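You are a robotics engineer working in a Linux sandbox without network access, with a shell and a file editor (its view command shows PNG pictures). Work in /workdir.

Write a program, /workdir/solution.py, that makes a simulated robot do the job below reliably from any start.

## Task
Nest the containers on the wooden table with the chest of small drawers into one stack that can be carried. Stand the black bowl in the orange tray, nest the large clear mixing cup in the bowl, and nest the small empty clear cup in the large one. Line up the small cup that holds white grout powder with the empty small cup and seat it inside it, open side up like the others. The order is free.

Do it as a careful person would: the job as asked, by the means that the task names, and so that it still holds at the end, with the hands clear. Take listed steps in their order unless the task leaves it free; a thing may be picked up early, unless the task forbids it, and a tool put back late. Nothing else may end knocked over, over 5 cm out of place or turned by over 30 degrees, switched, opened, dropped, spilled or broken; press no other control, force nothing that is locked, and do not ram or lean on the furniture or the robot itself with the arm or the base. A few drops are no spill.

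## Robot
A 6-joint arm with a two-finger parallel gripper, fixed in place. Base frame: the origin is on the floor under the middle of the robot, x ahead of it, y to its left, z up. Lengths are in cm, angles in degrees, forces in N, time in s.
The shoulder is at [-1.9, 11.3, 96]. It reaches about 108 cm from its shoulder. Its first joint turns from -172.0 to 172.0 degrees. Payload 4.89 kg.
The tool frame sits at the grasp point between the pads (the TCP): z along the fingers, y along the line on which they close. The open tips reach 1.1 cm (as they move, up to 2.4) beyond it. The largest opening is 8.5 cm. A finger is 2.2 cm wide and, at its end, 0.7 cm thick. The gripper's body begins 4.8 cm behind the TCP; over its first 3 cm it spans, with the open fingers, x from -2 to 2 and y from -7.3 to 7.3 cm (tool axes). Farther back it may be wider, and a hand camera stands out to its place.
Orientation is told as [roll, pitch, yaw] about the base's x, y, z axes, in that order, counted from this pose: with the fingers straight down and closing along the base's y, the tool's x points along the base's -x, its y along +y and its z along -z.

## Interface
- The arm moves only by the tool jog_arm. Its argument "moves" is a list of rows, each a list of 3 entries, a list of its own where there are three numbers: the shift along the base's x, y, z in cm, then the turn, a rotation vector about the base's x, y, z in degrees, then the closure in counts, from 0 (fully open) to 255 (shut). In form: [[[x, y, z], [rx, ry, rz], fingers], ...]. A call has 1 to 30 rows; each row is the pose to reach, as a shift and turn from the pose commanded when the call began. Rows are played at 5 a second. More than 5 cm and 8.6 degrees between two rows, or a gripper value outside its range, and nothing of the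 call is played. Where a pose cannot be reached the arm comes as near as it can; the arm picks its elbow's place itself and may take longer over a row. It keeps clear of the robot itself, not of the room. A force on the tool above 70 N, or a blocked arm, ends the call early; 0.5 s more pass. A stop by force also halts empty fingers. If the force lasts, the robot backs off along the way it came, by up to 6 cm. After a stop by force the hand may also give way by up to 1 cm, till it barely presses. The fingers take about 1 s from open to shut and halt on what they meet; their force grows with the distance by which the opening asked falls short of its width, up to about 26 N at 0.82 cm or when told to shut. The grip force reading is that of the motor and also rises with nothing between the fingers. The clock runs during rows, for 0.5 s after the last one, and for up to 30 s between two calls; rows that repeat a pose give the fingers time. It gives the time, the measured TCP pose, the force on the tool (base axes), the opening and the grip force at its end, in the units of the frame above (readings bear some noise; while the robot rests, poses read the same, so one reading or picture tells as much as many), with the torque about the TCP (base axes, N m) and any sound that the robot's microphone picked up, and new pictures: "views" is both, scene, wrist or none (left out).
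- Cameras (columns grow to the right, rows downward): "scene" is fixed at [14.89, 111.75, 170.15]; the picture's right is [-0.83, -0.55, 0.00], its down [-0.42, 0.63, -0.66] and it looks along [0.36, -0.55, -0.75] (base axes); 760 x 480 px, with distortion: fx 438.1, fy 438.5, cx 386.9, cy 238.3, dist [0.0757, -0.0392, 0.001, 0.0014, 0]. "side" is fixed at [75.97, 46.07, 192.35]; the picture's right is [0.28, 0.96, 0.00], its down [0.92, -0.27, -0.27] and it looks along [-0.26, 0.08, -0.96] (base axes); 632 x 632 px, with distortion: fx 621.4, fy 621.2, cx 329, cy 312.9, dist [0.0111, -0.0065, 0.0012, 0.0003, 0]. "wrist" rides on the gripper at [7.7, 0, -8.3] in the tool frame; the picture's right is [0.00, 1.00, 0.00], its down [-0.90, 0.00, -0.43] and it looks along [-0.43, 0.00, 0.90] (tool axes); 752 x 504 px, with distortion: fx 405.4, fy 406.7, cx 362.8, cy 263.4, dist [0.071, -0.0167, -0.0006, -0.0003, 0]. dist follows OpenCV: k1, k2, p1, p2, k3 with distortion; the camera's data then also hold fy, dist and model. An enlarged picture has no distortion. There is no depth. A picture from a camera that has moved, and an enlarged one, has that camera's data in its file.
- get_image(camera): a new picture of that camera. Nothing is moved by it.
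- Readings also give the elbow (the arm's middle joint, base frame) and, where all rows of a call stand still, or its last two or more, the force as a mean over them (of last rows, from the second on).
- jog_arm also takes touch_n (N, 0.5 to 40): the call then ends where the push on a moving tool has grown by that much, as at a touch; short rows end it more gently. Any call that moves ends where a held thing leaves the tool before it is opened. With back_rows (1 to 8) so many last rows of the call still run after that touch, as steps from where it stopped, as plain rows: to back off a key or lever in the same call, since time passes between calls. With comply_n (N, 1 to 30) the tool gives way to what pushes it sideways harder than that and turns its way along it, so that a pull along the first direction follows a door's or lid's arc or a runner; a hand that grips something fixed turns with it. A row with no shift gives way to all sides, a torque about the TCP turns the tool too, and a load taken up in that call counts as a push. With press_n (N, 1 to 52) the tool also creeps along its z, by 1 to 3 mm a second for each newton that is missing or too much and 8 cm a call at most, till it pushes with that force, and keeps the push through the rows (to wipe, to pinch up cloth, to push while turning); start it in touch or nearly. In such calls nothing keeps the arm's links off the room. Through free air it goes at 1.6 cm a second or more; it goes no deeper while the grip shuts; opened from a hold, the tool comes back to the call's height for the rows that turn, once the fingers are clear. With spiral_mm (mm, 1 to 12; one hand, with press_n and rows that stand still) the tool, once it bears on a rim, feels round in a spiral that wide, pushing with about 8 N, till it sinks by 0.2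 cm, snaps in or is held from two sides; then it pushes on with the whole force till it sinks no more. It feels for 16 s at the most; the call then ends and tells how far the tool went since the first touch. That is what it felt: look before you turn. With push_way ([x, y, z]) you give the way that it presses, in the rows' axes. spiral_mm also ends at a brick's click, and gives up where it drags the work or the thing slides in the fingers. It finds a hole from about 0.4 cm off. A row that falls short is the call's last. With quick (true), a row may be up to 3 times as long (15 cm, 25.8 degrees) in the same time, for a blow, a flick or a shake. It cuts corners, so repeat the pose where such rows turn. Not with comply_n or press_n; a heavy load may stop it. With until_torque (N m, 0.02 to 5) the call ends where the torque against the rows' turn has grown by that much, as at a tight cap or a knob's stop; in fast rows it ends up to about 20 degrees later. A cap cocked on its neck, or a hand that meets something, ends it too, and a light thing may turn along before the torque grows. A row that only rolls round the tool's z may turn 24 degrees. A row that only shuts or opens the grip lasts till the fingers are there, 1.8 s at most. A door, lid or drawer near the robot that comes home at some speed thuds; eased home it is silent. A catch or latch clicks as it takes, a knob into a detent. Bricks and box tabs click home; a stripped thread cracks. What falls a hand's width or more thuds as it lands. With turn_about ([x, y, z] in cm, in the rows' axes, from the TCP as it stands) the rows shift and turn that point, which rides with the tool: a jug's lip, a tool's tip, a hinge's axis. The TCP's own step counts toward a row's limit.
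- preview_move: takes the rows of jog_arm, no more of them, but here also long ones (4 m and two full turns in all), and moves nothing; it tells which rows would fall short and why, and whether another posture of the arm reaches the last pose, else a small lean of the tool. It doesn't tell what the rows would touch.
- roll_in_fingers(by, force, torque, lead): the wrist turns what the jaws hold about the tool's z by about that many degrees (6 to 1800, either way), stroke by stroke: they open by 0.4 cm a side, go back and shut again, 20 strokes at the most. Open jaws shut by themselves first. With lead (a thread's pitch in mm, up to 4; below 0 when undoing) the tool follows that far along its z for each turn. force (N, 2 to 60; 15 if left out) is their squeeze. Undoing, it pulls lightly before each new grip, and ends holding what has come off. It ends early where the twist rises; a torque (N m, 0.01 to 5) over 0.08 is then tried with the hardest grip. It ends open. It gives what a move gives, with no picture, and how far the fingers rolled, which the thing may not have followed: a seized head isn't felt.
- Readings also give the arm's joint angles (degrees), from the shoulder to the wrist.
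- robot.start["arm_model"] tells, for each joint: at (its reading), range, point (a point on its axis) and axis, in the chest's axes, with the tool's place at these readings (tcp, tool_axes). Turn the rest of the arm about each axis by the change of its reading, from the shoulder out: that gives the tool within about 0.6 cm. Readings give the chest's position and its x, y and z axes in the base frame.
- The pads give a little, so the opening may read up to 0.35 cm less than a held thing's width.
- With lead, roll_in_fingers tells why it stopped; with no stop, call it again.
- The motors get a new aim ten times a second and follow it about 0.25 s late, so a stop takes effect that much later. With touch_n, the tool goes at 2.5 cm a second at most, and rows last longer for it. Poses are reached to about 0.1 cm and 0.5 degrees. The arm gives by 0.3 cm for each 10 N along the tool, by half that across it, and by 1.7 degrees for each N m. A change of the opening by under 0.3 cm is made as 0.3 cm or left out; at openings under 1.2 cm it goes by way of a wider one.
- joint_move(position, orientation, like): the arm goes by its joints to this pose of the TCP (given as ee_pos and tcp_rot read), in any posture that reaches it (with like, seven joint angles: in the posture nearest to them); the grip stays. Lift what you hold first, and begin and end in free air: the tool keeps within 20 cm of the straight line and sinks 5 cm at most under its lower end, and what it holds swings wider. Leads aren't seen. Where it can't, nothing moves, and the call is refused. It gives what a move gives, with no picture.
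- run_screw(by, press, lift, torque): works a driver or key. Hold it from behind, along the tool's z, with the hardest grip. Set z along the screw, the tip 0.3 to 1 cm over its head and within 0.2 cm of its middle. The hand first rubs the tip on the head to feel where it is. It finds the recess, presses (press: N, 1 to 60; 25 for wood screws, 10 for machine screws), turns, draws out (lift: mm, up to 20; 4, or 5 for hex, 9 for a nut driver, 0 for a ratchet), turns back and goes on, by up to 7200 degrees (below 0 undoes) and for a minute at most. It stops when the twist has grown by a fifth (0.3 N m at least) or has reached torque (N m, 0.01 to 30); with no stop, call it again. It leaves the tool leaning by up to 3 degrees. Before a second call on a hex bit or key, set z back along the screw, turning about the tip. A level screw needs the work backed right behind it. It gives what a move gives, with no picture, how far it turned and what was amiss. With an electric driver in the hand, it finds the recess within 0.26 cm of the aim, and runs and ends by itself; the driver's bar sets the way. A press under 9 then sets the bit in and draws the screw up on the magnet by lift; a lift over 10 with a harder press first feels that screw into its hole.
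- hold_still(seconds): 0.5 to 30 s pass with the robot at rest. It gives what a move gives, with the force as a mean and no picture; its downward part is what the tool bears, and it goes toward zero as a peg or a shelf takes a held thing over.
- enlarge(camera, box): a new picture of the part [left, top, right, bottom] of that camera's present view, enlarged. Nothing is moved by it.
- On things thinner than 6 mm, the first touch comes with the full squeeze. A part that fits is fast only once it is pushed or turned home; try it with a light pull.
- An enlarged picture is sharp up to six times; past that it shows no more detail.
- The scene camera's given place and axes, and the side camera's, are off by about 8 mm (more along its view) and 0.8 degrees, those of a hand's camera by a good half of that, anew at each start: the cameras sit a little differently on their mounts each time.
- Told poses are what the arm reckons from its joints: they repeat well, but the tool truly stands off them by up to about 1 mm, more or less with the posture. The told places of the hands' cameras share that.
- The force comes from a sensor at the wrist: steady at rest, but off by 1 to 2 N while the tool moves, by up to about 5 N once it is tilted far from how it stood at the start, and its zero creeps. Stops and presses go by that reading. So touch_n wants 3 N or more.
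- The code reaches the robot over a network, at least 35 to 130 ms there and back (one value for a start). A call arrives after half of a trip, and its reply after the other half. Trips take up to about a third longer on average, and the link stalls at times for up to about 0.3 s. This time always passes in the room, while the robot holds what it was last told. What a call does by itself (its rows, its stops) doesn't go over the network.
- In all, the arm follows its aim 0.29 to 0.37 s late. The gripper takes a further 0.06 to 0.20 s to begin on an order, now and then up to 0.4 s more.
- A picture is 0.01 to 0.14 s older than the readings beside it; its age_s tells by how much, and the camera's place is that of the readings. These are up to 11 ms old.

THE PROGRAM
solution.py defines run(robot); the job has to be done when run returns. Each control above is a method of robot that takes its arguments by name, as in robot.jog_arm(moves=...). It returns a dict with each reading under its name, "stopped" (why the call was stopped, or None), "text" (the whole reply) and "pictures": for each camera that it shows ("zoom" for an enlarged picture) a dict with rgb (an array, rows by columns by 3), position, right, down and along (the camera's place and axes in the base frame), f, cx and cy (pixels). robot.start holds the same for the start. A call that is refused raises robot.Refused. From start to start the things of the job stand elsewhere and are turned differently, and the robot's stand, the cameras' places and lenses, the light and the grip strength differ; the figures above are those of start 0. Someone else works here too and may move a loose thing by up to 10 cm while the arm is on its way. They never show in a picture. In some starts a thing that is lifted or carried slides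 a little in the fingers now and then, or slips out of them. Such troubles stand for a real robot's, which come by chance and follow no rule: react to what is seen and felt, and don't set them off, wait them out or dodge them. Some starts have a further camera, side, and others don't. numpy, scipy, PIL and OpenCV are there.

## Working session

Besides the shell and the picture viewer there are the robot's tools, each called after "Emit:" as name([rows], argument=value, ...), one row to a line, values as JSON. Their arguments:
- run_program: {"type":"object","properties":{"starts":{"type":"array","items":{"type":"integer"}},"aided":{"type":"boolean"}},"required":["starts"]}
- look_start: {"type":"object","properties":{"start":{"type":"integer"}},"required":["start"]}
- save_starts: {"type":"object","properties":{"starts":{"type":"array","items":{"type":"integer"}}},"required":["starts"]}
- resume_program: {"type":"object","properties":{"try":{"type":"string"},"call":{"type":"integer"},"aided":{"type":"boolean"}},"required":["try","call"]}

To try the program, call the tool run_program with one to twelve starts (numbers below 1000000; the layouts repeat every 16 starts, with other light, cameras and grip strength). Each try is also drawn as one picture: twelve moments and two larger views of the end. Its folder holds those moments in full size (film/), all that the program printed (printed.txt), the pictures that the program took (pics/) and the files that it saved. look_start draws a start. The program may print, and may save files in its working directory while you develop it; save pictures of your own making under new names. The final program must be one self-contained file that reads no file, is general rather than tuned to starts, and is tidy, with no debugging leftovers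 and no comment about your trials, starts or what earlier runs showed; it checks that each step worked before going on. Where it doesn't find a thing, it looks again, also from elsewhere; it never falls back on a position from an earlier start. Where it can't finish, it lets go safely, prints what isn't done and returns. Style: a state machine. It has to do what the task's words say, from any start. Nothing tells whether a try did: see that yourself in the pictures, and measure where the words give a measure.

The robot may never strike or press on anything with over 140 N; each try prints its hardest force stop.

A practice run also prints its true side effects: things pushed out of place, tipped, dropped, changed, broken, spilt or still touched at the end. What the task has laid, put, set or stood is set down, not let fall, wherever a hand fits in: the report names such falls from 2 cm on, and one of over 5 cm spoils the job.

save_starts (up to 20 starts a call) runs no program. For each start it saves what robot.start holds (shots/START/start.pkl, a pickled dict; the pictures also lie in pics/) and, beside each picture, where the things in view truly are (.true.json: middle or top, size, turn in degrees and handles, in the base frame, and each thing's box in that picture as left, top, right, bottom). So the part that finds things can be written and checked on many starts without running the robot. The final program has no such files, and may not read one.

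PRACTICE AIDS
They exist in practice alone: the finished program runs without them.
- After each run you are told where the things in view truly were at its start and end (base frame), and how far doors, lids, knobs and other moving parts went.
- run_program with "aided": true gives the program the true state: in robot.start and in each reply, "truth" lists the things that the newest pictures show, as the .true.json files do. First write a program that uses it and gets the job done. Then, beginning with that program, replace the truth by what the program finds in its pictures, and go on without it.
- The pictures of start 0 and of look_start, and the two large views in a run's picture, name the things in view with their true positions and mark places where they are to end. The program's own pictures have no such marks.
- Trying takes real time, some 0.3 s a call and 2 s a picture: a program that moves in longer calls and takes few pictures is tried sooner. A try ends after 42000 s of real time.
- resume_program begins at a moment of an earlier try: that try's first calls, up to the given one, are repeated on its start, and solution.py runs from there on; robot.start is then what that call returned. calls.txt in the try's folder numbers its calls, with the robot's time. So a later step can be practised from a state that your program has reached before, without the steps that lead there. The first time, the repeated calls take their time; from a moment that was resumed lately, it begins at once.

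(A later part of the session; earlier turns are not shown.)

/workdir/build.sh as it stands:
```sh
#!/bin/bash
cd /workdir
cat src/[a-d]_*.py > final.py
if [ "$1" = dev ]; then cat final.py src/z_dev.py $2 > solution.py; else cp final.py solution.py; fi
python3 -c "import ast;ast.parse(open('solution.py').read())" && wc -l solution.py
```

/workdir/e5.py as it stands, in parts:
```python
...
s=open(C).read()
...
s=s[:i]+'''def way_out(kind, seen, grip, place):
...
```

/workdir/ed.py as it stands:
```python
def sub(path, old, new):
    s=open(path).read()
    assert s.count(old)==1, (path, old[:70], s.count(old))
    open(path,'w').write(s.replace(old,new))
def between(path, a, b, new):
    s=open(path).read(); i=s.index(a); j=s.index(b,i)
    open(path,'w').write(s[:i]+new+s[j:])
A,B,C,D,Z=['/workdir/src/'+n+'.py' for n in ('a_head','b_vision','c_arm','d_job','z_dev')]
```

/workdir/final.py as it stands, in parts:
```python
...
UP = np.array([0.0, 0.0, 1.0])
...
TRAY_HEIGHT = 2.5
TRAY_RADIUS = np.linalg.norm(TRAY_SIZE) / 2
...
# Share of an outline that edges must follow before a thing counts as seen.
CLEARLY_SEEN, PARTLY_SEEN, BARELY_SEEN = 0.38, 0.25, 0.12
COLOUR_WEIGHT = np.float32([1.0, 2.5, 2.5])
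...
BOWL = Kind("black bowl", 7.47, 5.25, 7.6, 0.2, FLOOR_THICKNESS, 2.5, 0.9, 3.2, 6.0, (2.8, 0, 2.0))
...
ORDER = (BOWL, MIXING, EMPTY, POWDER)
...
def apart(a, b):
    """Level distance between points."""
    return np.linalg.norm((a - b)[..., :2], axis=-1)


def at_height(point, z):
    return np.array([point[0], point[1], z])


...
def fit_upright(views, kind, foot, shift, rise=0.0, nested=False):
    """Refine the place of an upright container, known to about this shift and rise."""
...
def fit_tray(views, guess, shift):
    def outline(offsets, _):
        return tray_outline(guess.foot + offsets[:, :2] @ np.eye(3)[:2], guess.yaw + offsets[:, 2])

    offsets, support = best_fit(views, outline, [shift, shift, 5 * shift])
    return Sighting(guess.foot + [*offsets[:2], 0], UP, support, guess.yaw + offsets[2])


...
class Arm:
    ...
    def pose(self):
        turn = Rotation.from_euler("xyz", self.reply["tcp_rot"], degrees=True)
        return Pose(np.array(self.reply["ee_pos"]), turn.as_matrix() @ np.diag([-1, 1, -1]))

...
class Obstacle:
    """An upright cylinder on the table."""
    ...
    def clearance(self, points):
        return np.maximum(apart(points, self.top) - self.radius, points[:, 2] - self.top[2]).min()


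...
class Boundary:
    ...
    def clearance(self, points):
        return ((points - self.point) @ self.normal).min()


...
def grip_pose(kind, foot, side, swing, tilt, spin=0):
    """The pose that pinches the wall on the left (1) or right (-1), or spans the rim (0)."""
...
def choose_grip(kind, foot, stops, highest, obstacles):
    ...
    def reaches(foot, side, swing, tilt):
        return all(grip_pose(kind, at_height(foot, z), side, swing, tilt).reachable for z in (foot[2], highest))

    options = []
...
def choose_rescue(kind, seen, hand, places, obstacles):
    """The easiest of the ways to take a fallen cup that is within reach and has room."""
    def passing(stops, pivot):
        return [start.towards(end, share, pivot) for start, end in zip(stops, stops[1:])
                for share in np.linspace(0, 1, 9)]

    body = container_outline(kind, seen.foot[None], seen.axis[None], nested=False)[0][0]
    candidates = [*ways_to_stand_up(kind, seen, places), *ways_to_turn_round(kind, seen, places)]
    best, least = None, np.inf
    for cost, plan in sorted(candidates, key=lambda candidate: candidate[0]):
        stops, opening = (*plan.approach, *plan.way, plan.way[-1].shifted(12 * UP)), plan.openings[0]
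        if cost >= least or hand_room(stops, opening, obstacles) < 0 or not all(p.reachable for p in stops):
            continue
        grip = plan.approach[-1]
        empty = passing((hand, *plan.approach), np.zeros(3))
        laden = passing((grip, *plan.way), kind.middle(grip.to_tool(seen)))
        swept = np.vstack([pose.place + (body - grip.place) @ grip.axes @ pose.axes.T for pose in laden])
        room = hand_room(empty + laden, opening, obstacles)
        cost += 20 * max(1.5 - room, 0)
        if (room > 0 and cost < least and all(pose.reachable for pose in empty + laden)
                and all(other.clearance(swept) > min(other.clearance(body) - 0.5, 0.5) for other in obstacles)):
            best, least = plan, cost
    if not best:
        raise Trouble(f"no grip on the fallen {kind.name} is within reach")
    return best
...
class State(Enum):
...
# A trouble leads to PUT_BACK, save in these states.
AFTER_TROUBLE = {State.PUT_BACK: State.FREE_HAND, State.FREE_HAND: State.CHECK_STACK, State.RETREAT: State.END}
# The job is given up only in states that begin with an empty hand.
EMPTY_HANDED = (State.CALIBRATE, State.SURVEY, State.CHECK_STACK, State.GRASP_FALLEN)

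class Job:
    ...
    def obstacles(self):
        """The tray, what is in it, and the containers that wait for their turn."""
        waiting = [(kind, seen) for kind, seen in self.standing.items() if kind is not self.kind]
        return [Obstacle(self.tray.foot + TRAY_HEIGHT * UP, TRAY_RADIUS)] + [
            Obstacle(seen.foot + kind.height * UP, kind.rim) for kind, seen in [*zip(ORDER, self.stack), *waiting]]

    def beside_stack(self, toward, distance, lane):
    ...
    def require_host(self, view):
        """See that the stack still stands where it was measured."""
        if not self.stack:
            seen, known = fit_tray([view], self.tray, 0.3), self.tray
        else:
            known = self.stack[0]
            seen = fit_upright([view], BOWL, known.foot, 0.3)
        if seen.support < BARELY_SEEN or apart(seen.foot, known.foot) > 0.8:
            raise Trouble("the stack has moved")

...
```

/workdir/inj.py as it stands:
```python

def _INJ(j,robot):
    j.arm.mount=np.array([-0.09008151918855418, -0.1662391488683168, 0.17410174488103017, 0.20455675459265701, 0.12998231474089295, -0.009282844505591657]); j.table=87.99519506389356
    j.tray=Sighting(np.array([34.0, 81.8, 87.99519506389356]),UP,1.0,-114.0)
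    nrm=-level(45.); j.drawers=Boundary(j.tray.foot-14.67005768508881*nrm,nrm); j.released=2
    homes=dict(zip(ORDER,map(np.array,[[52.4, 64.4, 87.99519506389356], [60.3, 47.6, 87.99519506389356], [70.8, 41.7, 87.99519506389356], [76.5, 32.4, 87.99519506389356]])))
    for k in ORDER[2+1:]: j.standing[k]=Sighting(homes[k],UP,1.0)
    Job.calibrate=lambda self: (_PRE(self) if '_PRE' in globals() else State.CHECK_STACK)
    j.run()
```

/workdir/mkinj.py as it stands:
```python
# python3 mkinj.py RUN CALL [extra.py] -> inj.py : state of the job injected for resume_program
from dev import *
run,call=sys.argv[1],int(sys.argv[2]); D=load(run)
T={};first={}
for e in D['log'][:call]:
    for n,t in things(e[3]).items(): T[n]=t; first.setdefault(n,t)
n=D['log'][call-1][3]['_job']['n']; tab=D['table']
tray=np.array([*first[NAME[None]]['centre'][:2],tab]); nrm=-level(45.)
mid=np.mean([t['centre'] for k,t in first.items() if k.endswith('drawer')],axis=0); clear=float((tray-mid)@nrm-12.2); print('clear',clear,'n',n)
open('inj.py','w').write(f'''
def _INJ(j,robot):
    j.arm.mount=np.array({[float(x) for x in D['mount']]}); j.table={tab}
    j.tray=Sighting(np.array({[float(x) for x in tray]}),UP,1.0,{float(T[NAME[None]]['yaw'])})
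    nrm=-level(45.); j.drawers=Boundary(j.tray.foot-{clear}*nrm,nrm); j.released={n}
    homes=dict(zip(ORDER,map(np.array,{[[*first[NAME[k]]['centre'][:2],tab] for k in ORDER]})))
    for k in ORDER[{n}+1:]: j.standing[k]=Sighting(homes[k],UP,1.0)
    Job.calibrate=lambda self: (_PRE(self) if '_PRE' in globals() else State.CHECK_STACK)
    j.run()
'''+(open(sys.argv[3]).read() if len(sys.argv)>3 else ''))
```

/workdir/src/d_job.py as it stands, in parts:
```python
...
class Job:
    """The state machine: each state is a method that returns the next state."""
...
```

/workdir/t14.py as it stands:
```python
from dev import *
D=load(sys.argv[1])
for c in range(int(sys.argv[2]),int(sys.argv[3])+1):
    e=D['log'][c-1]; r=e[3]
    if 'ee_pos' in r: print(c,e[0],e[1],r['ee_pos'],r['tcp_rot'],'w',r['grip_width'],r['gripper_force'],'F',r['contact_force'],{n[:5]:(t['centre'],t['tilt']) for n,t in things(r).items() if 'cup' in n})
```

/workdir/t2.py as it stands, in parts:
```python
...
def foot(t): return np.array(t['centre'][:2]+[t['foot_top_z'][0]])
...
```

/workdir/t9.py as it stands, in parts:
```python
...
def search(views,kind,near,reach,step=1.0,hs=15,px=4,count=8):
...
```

```bash
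cd /workdir && python3 t14.py 028_start31 105 113 | cut -c1-250; grep -n -A12 "GRASP  (call 10[0-9]" runs/028_start31/log.txt | cut -c1-200; echo; grep -B8 -A3 "has slid" runs/023_start24/log.txt | cut -c1-220; grep -h "side=0" runs/028_*/log.txt runs/022_*/log.txt| cut -c1-120
```

```text
106 grasp jog_arm [80.03, 35.83, 95.14] [0.2, 29.9, -151.4] w 8.51 0.0 F [1.4, -1.2, -0.1] {'mixin': ([37.9, 85.7, 93.8], 0), 'empty': ([38.6, 85.8, 93.2], 0), 'cup o': ([80.1, 35.9, 92.0], 0)}
107 grasp jog_arm [80.03, 35.83, 95.15] [0.2, 29.9, -150.9] w 8.51 0.0 F [0.8, -0.5, -0.1] {'mixin': ([37.9, 85.7, 93.8], 0), 'empty': ([38.6, 85.8, 93.2], 0), 'cup o': ([80.1, 35.9, 92.0], 0)}
109 grasp jog_arm [79.98, 35.84, 95.19] [-0.3, 30.2, -151.1] w 7.23 33.5 F [1.9, -1.8, 2.8] {'mixin': ([37.9, 85.7, 93.8], 0), 'empty': ([38.6, 85.8, 93.2], 0), 'cup o': ([80.1, 36.0, 92.0], 0)}
110 carry jog_arm [79.94, 35.84, 98.2] [-0.3, 30.2, -151.1] w 6.37 0.1 F [1.2, -0.9, -0.5] {'mixin': ([37.9, 85.7, 93.8], 0), 'empty': ([38.6, 85.8, 93.2], 0), 'cup o': ([80.6, 35.9, 92.0], 0)}
111 free_hand jog_arm [79.94, 35.84, 98.2] [-0.3, 30.2, -151.1] w 8.51 0.0 F [1.1, -1.0, -0.8] {'mixin': ([37.9, 85.7, 93.8], 0), 'empty': ([38.6, 85.8, 93.2], 0), 'cup o': ([80.6, 35.9, 92.0], 0)}
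112 free_hand jog_arm [79.95, 35.85, 103.23] [-0.3, 30.2, -151.1] w 8.51 0.1 F [1.4, -1.1, -0.1] {'mixin': ([37.9, 85.7, 93.8], 0), 'empty': ([38.6, 85.8, 93.2], 0), 'cup o': ([80.6, 35.9, 92.0], 0)}
113 check_stack jog_arm [33.89, 71.75, 109.34] [-0.2, 58.8, -107.9] w 8.51 0.0 F [2.5, -0.1, -0.3] {'mixin': ([37.9, 85.7, 93.8], 0), 'empty': ([38.6, 85.8, 93.2], 0), 'cup o': ([80.6, 35.9, 92.0], 0)}
72:GRASP  (call 102, t=196)
73-    again cup of powder sup 0.67 foot [80.04 35.87 87.90] tilt 0.0 | err [-0.06 -0.03 -0.10] true tilt 0 shift 0.02
74-    again cup of powder sup 0.56 foot [80.07 35.90 87.90] tilt 0.0 | err [-0.03 0.00 -0.10] true tilt 0 shift 0.05
75-    Grip(side=0, tilt=30, swing=3, final_swing=3) width 7.23 force 33.5
76-CARRY  (call 109, t=206)
77-   call 110 stop: stopped in row 6: the held thing left the tool; the commanded pose is now the measured one  [1.20 -0.90 -0.50]
78-carry: a move was stopped (stopped in row 6: the held thing left the tool; the commanded pose is now the measured one)
79-PUT_BACK  (call 110, t=207)
80-FREE_HAND  (call 110, t=207)
81-CHECK_STACK  (call 112, t=212)
82-    tray sup 0.47 foot [38.09 85.48 87.90] tilt 0.0 | err [-0.11 0.08 -0.05] true tilt 0
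83-    black bowl sup 0.84 foot [38.24 85.54 88.24] tilt 0.0 | err [0.04 0.04 -0.16] true tilt 0
84-    large cup sup 0.78 foot [37.90 85.66 88.67] tilt 0.0 | err [-0.00 -0.04 -0.13] true tilt 0

    cup of powder sup 0.70 foot [87.19 35.88 87.97] tilt 0.0 | err [-0.01 -0.02 -0.03] true tilt 0
GRASP  (call 81, t=400)
    again cup of powder sup 0.67 foot [87.20 35.86 87.97] tilt 0.0 | err [-0.00 -0.04 -0.03] true tilt 0 shift 0.02
    again cup of powder sup 0.60 foot [87.21 35.85 87.97] tilt 0.0 | err [0.01 -0.05 -0.03] true tilt 0 shift 0.02
    Grip(side=0, tilt=30, swing=3, final_swing=3) width 7.28 force 37.4
CARRY  (call 88, t=410)
    held cup of powder sup 0.57 foot [87.20 35.75 90.79] tilt 0.2 | err [0.01 -0.05 -0.11] true tilt 0 in tool [-3.62 0.03 6.36] w 7.28 depth 1.93
    held cup of powder sup 0.66 foot [64.16 70.99 89.23] tilt 0.9 | err [-0.01 -0.06 -0.07] true tilt 0 in tool [-4.49 -0.07 7.88] w 7.28 depth 0.18
carry: the cup of powder has slid in the fingers
RECOVER  (call 92, t=419)
   call 93 stop: stopped in row 8: the force on the tool changed by as much as was asked; the commanded pose now lies on the row's line, as far along as the tool got  [0.60 0.30 0.10]
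CHECK_STACK  (call 95, t=426)
    Grip(side=0, tilt=30, swing=3, final_swing=3) width 7.25 force 26.6
    Grip(side=0, tilt=30, swing=3, final_swing=3) width 7.2 force 32.6
    Grip(side=0, tilt=30, swing=3, final_swing=3) width 7.2 force 36.6
    Grip(side=0, tilt=30, swing=3, final_swing=3) width 7.23 force 33.5
    Grip(side=0, tilt=30, swing=3, final_swing=3) width 7.19 force 26.1
    Grip(side=0, tilt=30, swing=3, final_swing=3) width 7.15 force 43.5
    Grip(side=0, tilt=34, swing=3, final_swing=3) width 7.2 force 20.4
    Grip(side=0, tilt=30, swing=3, final_swing=3) width 7.21 force 21.8
    Grip(side=0, tilt=30, swing=3, final_swing=3) width 7.15 force 21.3
    Grip(side=0, tilt=30, swing=3, final_swing=3) width 7.28 force 19.9
    Grip(side=0, tilt=30, swing=3, final_swing=3) width 7.28 force 33.1
    Grip(side=0, tilt=30, swing=3, final_swing=3) width 7.17 force 20.5
    Grip(side=0, tilt=30, swing=3, final_swing=3) width 7.16 force 18.0
    Grip(side=0, tilt=30, swing=3, final_swing=3) width 7.17 force 20.3
    Grip(side=0, tilt=34, swing=3, final_swing=3) width 7.19 force 26.8
    Grip(side=0, tilt=30, swing=3, final_swing=3) width 7.2 force 42.7
    Grip(side=0, tilt=30, swing=3, final_swing=3) width 7.15 force 22.5
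    Grip(side=0, tilt=30, swing=3, final_swing=3) width 7.29 force 23.5
    Grip(side=0, tilt=30, swing=3, final_swing=3) width 7.28 force 20.3
    Grip(side=0, tilt=30, swing=3, final_swing=3) width 7.16 force 26.8
    Grip(side=0, tilt=30, swing=3, final_swing=3) width 7.16 force 25.1
    Grip(side=0, tilt=30, swing=3, final_swing=3) width 7.16 force 21.0
    Grip(side=0, tilt=30, swing=3, final_swing=3) width 7.28 force 34.2
    Grip(side=0, tilt=30, swing=3, final_swing=3) width 7.16 force 19.8
```

```bash
cd /workdir && cat > inj2.py <<'EOF'

_DONE=set()
_al=Job.align
def _align(self):
    n=len(self.stack)
    if n not in _DONE:
        _DONE.add(n)
        d={0:[-5,5,0],1:[5,-5,0],2:[-6,-6,0],3:[3,3,0]}[n]
        print('   !! belief shifted',d)
        self.tray=replace(self.tray,foot=self.tray.foot+d)
        self.stack=[replace(s,foot=s.foot+d) for s in self.stack]
    return _al(self)
Job.align=_align
EOF
./build.sh dev inj2.py
```

```text
1378 solution.py
```

Emit:
run_program(starts=[28,33,36], aided=true)

```text
start 28: the program ran to its end; ended at 475 s after 255 calls; force stops 0; side effects: none; picture: runs/029_start28/film.png
truly, at the start (base frame, cm): grout bowl middle [53.5, 64.2, 91.8], turned -68.0 degrees; empty hardware tray middle [36.4, 80.7, 89.2], turned -29.0 degrees; mixing cup middle [63.8, 51.1, 93.0], turned -45.0 degrees; empty paint cup middle [75.1, 44.9, 92.0], turned -110.0 degrees; cup of grout powder middle [80.1, 35.9, 92.0], turned -45.0 degrees
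truly, at the end (base frame, cm): grout bowl middle [36.3, 80.8, 92.2], turned -25.0 degrees; empty hardware tray middle [36.4, 80.7, 89.2], turned -29.0 degrees; mixing cup middle [36.2, 80.9, 93.8], turned -4.0 degrees; empty paint cup middle [36.9, 81.0, 93.2], turned -57.0 degrees; cup of grout powder middle [36.9, 81.0, 97.5], turned 12.0 degrees
truly, parts that move: yellow nuts drawer slides from 0 (shut) to 160 (open) mm: 0 at the start, 0 to 0 on the way, 0 at the end; old hardware drawer slides from 0 (shut) to 160 (open) mm: 0 at the start, 0 to 0 on the way, 0 at the end; tees drawer slides from 0 (shut) to 160 (open) mm: 0 at the start, 0 to 0 on the way, 0 at the end; elbows drawer slides from 0 (shut) to 160 (open) mm: 0 at the start, 0 to 0 on the way, 0 at the end; catches drawer slides from 0 (shut) to 160 (open) mm: 0 at the start, 0 to 0 on the way, 0 at the end; nickel hinges drawer slides from 0 (shut) to 160 (open) mm: 0 at the start, 0 to 0 on the way, 0 at the end; braces drawer slides from 0 (shut) to 160 (open) mm: 0 at the start, 0 to 0 on the way, 0 at the end; red nuts drawer slides from 0 (shut) to 160 (open) mm: 0 at the start, 0 to 0 on the way, 0 at the end
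Done: all containers are nested in one stack.

start 33: the program ran to its end; ended at 470 s after 253 calls; force stops 0; side effects: none; picture: runs/029_start33/film.png
truly, at the start (base frame, cm): grout bowl middle [47.7, 74.7, 91.8], turned -64.0 degrees; empty hardware tray middle [37.7, 92.1, 89.2], turned -43.0 degrees; mixing cup middle [65.3, 59.8, 93.0], turned -75.0 degrees; empty paint cup middle [72.3, 49.7, 92.0], turned -45.0 degrees; cup of grout powder middle [80.1, 42.9, 92.0], turned -45.0 degrees
truly, at the end (base frame, cm): grout bowl middle [37.7, 92.3, 92.2], turned -35.0 degrees; empty hardware tray middle [37.7, 92.1, 89.2], turned -42.0 degrees; mixing cup middle [37.6, 91.9, 93.8], turned -18.0 degrees; empty paint cup middle [38.2, 92.3, 93.2], turned 33.0 degrees; cup of grout powder middle [38.2, 92.2, 97.5], turned 8.0 degrees
truly, parts that move: old hardware drawer slides from 0 (shut) to 160 (open) mm: 0 at the start, 0 to 0 on the way, 0 at the end; tees drawer slides from 0 (shut) to 160 (open) mm: 0 at the start, 0 to 0 on the way, 0 at the end; yellow nuts drawer slides from 0 (shut) to 160 (open) mm: 0 at the start, 0 to 0 on the way, 0 at the end; braces drawer slides from 0 (shut) to 160 (open) mm: 0 at the start, 0 to 0 on the way, 0 at the end; dowels drawer slides from 0 (shut) to 160 (open) mm: 0 at the start, 0 to 0 on the way, 0 at the end; red nuts drawer slides from 0 (shut) to 160 (open) mm: 0 at the start, 0 to 0 on the way, 0 at the end; crimp rings drawer slides from 0 (shut) to 160 (open) mm: 0 at the start, 0 to 0 on the way, 0 at the end; brass hinges drawer slides from 0 (shut) to 160 (open) mm: 0 at the start, 0 to 0 on the way, 0 at the end
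Done: all containers are nested in one stack.

start 36: the program ran to its end; ended at 434 s after 234 calls; force stops 0; side effects: none; picture: runs/029_start36/film.png
truly, at the start (base frame, cm): grout bowl middle [63.1, 66.8, 91.8], turned -18.0 degrees; empty hardware tray middle [42.2, 83.0, 89.2], turned -130.0 degrees; mixing cup middle [70.9, 51.2, 93.0], turned -45.0 degrees; empty paint cup middle [84.6, 47.9, 92.0], turned 81.0 degrees; cup of grout powder middle [87.1, 35.9, 92.0], turned -45.0 degrees
truly, at the end (base frame, cm): grout bowl middle [42.0, 83.1, 92.2], turned 26.0 degrees; empty hardware tray middle [42.2, 83.0, 89.2], turned -130.0 degrees; mixing cup middle [41.9, 83.1, 93.8], turned -5.0 degrees; empty paint cup middle [42.5, 83.3, 93.2], turned 133.0 degrees; cup of grout powder middle [42.5, 83.3, 97.5], turned 13.0 degrees
truly, parts that move: old hardware drawer slides from 0 (shut) to 160 (open) mm: 0 at the start, 0 to 0 on the way, 0 at the end; yellow nuts drawer slides from 0 (shut) to 160 (open) mm: 0 at the start, 0 to 0 on the way, 0 at the end; tees drawer slides from 0 (shut) to 160 (open) mm: 0 at the start, 0 to 0 on the way, 0 at the end; elbows drawer slides from 0 (shut) to 160 (open) mm: 0 at the start, 0 to 0 on the way, 0 at the end; braces drawer slides from 0 (shut) to 160 (open) mm: 0 at the start, 0 to 0 on the way, 0 at the end; dowels drawer slides from 0 (shut) to 160 (open) mm: 0 at the start, 0 to 0 on the way, 0 at the end; red nuts drawer slides from 0 (shut) to 160 (open) mm: 0 at the start, 0 to 0 on the way, 0 at the end; crimp rings drawer slides from 0 (shut) to 160 (open) mm: 0 at the start, 0 to 0 on the way, 0 at the end
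Done: all containers are nested in one stack.
```

```bash
cd /workdir && for s in 28 33 36; do echo == $s; grep -E "host|belief|^[a-z_]+:" runs/029_start$s/log.txt | cut -c1-130; done; grep -h "host" runs/028_*/log.txt runs/022_*/log.txt | awk '{for(i=1;i<=NF;i++) if($i=="sup") print $2, $(i+1)}' | sort | awk '{a[$1]=a[$1]" "$2} END{for(k in a) print k, a[k]}'
```

```text
== 28
   !! belief shifted [-5, 5, 0]
    host tray sup -0.00 foot [31.34 85.65 87.90] tilt 0.0 | err [-5.06 4.95 -0.05] true tilt 0
align: the stack has moved
    host tray sup 0.32 foot [36.41 80.73 87.90] tilt 0.0 | err [0.01 0.03 -0.05] true tilt 0
   !! belief shifted [5, -5, 0]
    host black bowl sup 0.04 foot [41.35 75.63 88.26] tilt 0.0 | err [5.05 -5.17 -0.14] true tilt 0
align: the stack has moved
    host black bowl sup 0.44 foot [36.40 80.90 88.29] tilt 0.0 | err [0.10 0.10 -0.11] true tilt 0
   !! belief shifted [-6, -6, 0]
    host black bowl sup -0.05 foot [30.52 74.91 88.29] tilt 0.0 | err [-5.78 -5.89 -0.11] true tilt 0
align: the stack has moved
    host black bowl sup 0.46 foot [36.39 80.84 88.28] tilt 0.0 | err [0.09 0.04 -0.12] true tilt 0
   !! belief shifted [3, 3, 0]
    host black bowl sup 0.19 foot [38.95 83.58 88.26] tilt 0.0 | err [2.65 2.78 -0.14] true tilt 0
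    host black bowl sup 0.18 foot [39.07 83.68 88.26] tilt 0.0 | err [2.77 2.88 -0.14] true tilt 0
    host black bowl sup 0.17 foot [39.24 83.59 88.26] tilt 0.0 | err [2.94 2.79 -0.14] true tilt 0
    host black bowl sup 0.11 foot [39.40 84.23 88.26] tilt 0.0 | err [3.10 3.43 -0.14] true tilt 0
align: the stack has moved
    host black bowl sup 0.54 foot [36.38 80.85 88.24] tilt 0.0 | err [0.08 0.05 -0.16] true tilt 0
== 33
   !! belief shifted [-5, 5, 0]
    host tray sup 0.13 foot [32.00 97.41 87.94] tilt 0.0 | err [-5.70 5.31 -0.01] true tilt 0
    host tray sup 0.10 foot [31.88 96.94 87.94] tilt 0.0 | err [-5.82 4.84 -0.01] true tilt 0
align: the stack has moved
grasp: the black bowl has moved
    host tray sup 0.35 foot [37.64 92.14 87.94] tilt 0.0 | err [-0.06 0.04 -0.01] true tilt 0
   !! belief shifted [5, -5, 0]
    host black bowl sup 0.02 foot [42.76 86.71 88.25] tilt 0.0 | err [5.06 -5.59 -0.15] true tilt 0
align: the stack has moved
    host black bowl sup 0.45 foot [37.75 92.24 88.23] tilt 0.0 | err [0.05 -0.06 -0.17] true tilt 0
   !! belief shifted [-6, -6, 0]
    host black bowl sup -0.01 foot [32.23 86.07 88.25] tilt 0.0 | err [-5.47 -6.23 -0.15] true tilt 0
align: the stack has moved
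    host black bowl sup 0.50 foot [37.77 92.31 88.26] tilt 0.0 | err [0.07 0.01 -0.14] true tilt 0
   !! belief shifted [3, 3, 0]
align: the arm fell short of a pose
    host black bowl sup 0.56 foot [37.74 92.24 88.25] tilt 0.0 | err [0.04 -0.06 -0.15] true tilt 0
== 36
   !! belief shifted [-5, 5, 0]
    host tray sup 0.06 foot [37.06 87.97 87.99] tilt 0.0 | err [-5.14 4.97 0.04] true tilt 0
align: the stack has moved
    host tray sup 0.29 foot [42.00 83.15 87.99] tilt 0.0 | err [-0.20 0.15 0.04] true tilt 0
   !! belief shifted [5, -5, 0]
    host black bowl sup 0.04 foot [46.79 78.32 88.30] tilt 0.0 | err [4.79 -4.78 -0.10] true tilt 0
align: the stack has moved
    host black bowl sup 0.43 foot [42.07 83.10 88.28] tilt 0.0 | err [0.07 0.00 -0.12] true tilt 0
   !! belief shifted [-6, -6, 0]
    host black bowl sup -0.05 foot [36.00 77.35 88.31] tilt 0.0 | err [-6.00 -5.75 -0.09] true tilt 0
align: the stack has moved
    host black bowl sup 0.49 foot [42.08 83.22 88.36] tilt 0.0 | err [0.08 0.12 -0.04] true tilt 0
   !! belief shifted [3, 3, 0]
    host black bowl sup 0.21 foot [44.75 85.31 88.32] tilt 0.0 | err [2.75 2.21 -0.08] true tilt 0
align: the stack has moved
    host black bowl sup 0.59 foot [42.04 83.09 88.31] tilt 0.0 | err [0.04 -0.01 -0.09] true tilt 0
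black  0.34 0.36 0.38 0.38 0.39 0.39 0.39 0.40 0.41 0.41 0.41 0.42 0.43 0.43 0.43 0.43 0.44 0.44 0.45 0.45 0.45 0.46 0.46 0.46 0.46 0.46 0.47 0.47 0.48 0.48 0.48 0.48 0.49 0.49 0.49 0.50 0.50 0.50 0.51 0.51 0.51 0.52 0.52 0.52 0.52 0.53 0.53 0.54 0.54 0.54 0.55 0.56 0.56 0.56 0.56 0.57 0.57 0.57 0.57 0.57 0.57 0.58 0.59 0.59 0.59 0.60 0.60 0.61 0.61 0.61
tray  0.20 0.21 0.23 0.25 0.25 0.26 0.27 0.28 0.29 0.29 0.30 0.31 0.31 0.31 0.32 0.32 0.33 0.33 0.33 0.33 0.33 0.33 0.34 0.35
```

```bash
cd /workdir && cat > e7.py <<'EOF'
from ed import *
sub(A,'0.38, 0.25, 0.12','0.38, 0.25, 0.15')
sub(D,'''        if not self.stack:
            seen, known = fit_tray([view], self.tray, 0.3), self.tray
        else:
            known = self.stack[0]
            seen = fit_upright([view], BOWL, known.foot, 0.3)
        if seen.support < BARELY_SEEN or apart(seen.foot, known.foot) > 0.8:
''','''        if self.stack:
            known, least = self.stack[0], PARTLY_SEEN
            seen = fit_upright([view], BOWL, known.foot, 0.3)
        else:
            known, least = self.tray, BARELY_SEEN  # the bowl in the hand hides most of it
            seen = fit_tray([view], known, 0.3)
        if seen.support < least or apart(seen.foot, known.foot) > 0.8:
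''')
sub(D,'''AFTER_TROUBLE = {State.PUT_BACK: State.FREE_HAND, State.FREE_HAND: State.CHECK_STACK, State.RETREAT: State.END}
''','''AFTER_TROUBLE = {State.PUT_BACK: State.FREE_HAND, State.FREE_HAND: State.CHECK_STACK,
                 State.RETREAT: State.END}
''')
sub(D,'''        return [Obstacle(self.tray.foot + TRAY_HEIGHT * UP, TRAY_RADIUS)] + [
            Obstacle(seen.foot + kind.height * UP, kind.rim) for kind, seen in [*zip(ORDER, self.stack), *waiting]]
''','''        containers = [Obstacle(seen.foot + kind.height * UP, kind.rim)
                      for kind, seen in [*zip(ORDER, self.stack), *waiting]]
        return [Obstacle(self.tray.foot + TRAY_HEIGHT * UP, TRAY_RADIUS), *containers]
''')
sub(C,'''        return all(grip_pose(kind, at_height(foot, z), side, swing, tilt).reachable for z in (foot[2], highest))
''','''        return all(grip_pose(kind, place, side, swing, tilt).reachable
                   for place in (foot, at_height(foot, highest)))
''')
sub(C,'''        if (room > 0 and cost < least and all(pose.reachable for pose in empty + laden)
                and all(other.clearance(swept) > min(other.clearance(body) - 0.5, 0.5) for other in obstacles)):
''','''        free = all(other.clearance(swept) > min(other.clearance(body) - 0.5, 0.5) for other in obstacles)
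        if free and room > 0 and cost < least and all(pose.reachable for pose in empty + laden):
''')
EOF
python3 e7.py && python3 mkinj.py 009_start11 59 && ./build.sh dev inj.py && awk 'length>110{print FILENAME": "FNR": "length}' final.py; grep -h "host black" runs/01[3-9]_*/log.txt runs/02[0-7]_*/log.txt runs/00[89]*/log.txt | awk '{print $5}' | sort -n | head -8 | tr '\n' ' '; echo;  grep -h "host tray" runs/01[3-9]_*/log.txt runs/00[89]*/log.txt | awk '{print $4}' | sort -n | head -8 | tr '\n' ' '
```

```text
clear 15.801428534987298 n 1
1378 solution.py
0.34 0.39 0.40 0.41 0.41 0.41 0.42 0.43 
0.07 0.20 0.28 0.29 0.32 0.32 0.33 0.34 
```

```bash
cd /workdir && grep -B6 -A6 "host tray sup 0.07" runs/0*/log.txt | cut -c1-210 | head -30
```

```text
runs/015_start5/log.txt-    Grip(side=-1, tilt=30, swing=3, final_swing=3) width 0.55 force 19.9
runs/015_start5/log.txt-CARRY  (call 37, t=72)
runs/015_start5/log.txt-    held black bowl sup 0.49 foot [60.63 73.71 91.04] tilt 1.1 | err [-0.02 -0.05 -0.06] true tilt 1 in tool [-3.77 -4.84 7.27] w 0.55
runs/015_start5/log.txt-    held black bowl sup 0.50 foot [60.42 73.66 90.98] tilt 0.9 | err [-0.02 0.07 -0.22] true tilt 1 in tool [-3.79 -4.98 7.39] w 0.55
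runs/015_start5/log.txt-    held black bowl sup 0.51 foot [60.54 73.48 92.60] tilt 0.6 | err [-0.05 0.02 -0.10] true tilt 0 in tool [-3.83 -4.98 7.29] w 0.55
runs/015_start5/log.txt-    held black bowl sup 0.50 foot [54.82 75.23 92.60] tilt 0.9 | err [-0.03 -0.05 -0.10] true tilt 1 in tool [-3.92 -4.99 7.18] w 0.55
runs/015_start5/log.txt:    host tray sup 0.07 foot [42.12 79.50 88.04] tilt 0.0 | err [0.12 0.20 0.09] true tilt 0
runs/015_start5/log.txt-carry: the stack has moved
runs/015_start5/log.txt-RECOVER  (call 45, t=80)
runs/015_start5/log.txt-   call 48 stop: stopped in row 20: the force on the tool changed by as much as was asked; the commanded pose now lies on the row's line, as far along as the tool got  [1.80 -1.20 -0.20]
runs/015_start5/log.txt-CHECK_STACK  (call 50, t=93)
runs/015_start5/log.txt-    tray sup 0.95 foot [42.07 79.22 88.04] tilt 0.0 | err [0.07 -0.08 0.09] true tilt 0
runs/015_start5/log.txt-LOCATE  (call 56, t=101)
```

Emit:
resume_program(try="009_start11", call=59, aided=true)

```text
start 11: the program ran to its end; ended at 388 s after 93 calls; force stops 0; side effects: cup tipped; picture: runs/030_start11/film.png
truly, at the start (base frame, cm): grout bowl middle [49.0, 66.0, 91.8], turned -45.0 degrees; empty hardware tray middle [38.8, 82.5, 89.2], turned 161.0 degrees; mixing cup middle [60.3, 54.7, 93.0], turned -45.0 degrees; empty paint cup middle [72.9, 51.0, 92.0], turned 70.0 degrees; cup of grout powder middle [76.6, 39.4, 92.0], turned -45.0 degrees
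truly, at the end (base frame, cm): grout bowl middle [38.8, 82.6, 92.2], turned -34.0 degrees; empty hardware tray middle [38.8, 82.5, 89.2], turned 161.0 degrees; mixing cup middle [-5.1, 30.6, 4.4], turned 177.0 degrees; empty paint cup middle [72.9, 51.0, 92.0], turned 70.0 degrees; cup of grout powder middle [76.6, 39.4, 92.0], turned -45.0 degrees
truly, parts that move: elbows drawer slides from 0 (shut) to 160 (open) mm: 0 at the start, 0 to 0 on the way, 0 at the end; nickel hinges drawer slides from 0 (shut) to 160 (open) mm: 0 at the start, 0 to 0 on the way, 0 at the end; yellow nuts drawer slides from 0 (shut) to 160 (open) mm: 0 at the start, 0 to 0 on the way, 0 at the end; nickel knobs drawer slides from 0 (shut) to 160 (open) mm: 0 at the start, 0 to 0 on the way, 0 at the end; tees drawer slides from 0 (shut) to 160 (open) mm: 0 at the start, 0 to 0 on the way, 0 at the end; braces drawer slides from 0 (shut) to 160 (open) mm: 0 at the start, 0 to 0 on the way, 0 at the end; catches drawer slides from 0 (shut) to 160 (open) mm: 0 at the start, 0 to 0 on the way, 0 at the end; brass hinges drawer slides from 0 (shut) to 160 (open) mm: 0 at the start, 0 to 0 on the way, 0 at the end
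Not done: the cup of powder is not in the small empty cup.
```

```bash
cd /workdir && tail -5 runs/030_start11/log.txt && ./build.sh && python3 - <<'EOF'
import ast,re
s=open('solution.py').read(); t=ast.parse(s)
names=set()
for n in ast.walk(t):
    if isinstance(n,(ast.FunctionDef,ast.ClassDef)): names.add(n.name)
    if isinstance(n,ast.Name) and isinstance(n.ctx,ast.Store): names.add(n.id)
    if isinstance(n,ast.alias): names.add(n.asname or n.name)
    if isinstance(n,ast.Attribute) and isinstance(n.ctx,ast.Store): names.add(n.attr)
    if isinstance(n,ast.arg): names.add(n.arg)
print([n for n in sorted(names) if len(re.findall(r'\b'+n+r'\b',s))<2])
print([l for l in s.splitlines() if re.search(r'truth|open\(|pickle|debug|trial|earlier|start \d',l)])
EOF
```

```text
    cup of powder sup 0.61 foot [76.63 39.42 87.96] tilt 0.0 | err [0.03 0.02 -0.04] true tilt 0
RETREAT  (call 92, t=385)
Not done: the large cup is not in the black bowl.
Not done: the small empty cup is not in the large cup.
Not done: the cup of powder is not in the small empty cup.
1275 solution.py
['align', 'calibrate', 'carry', 'check_stack', 'free_hand', 'grasp', 'grasp_fallen', 'locate', 'move_fallen', 'put_back', 'release', 'retreat', 'survey']
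['        trials = random.multivariate_normal(mean, shape, count)', '        trials[0] = mean', '        support = np.mean([view.support(*outline(trials * spread, view)) for view in views], axis=0)', '        elite = trials[np.argsort(0.004 * (trials ** 2).sum(1) - support)[:count // 10]]']
```

```bash
cd /workdir && sed -i 's/\btrials\b/samples/g' src/b_vision.py && ./build.sh && awk 'length>110' solution.py; grep -n "samples" solution.py; md5sum solution.py
```

```text
1275 solution.py
358:        samples = random.multivariate_normal(mean, shape, count)
359:        samples[0] = mean
360:        support = np.mean([view.support(*outline(samples * spread, view)) for view in views], axis=0)
361:        elite = samples[np.argsort(0.004 * (samples ** 2).sum(1) - support)[:count // 10]]
67a8d069f2df5846aa473d95ac93a095  solution.py
```

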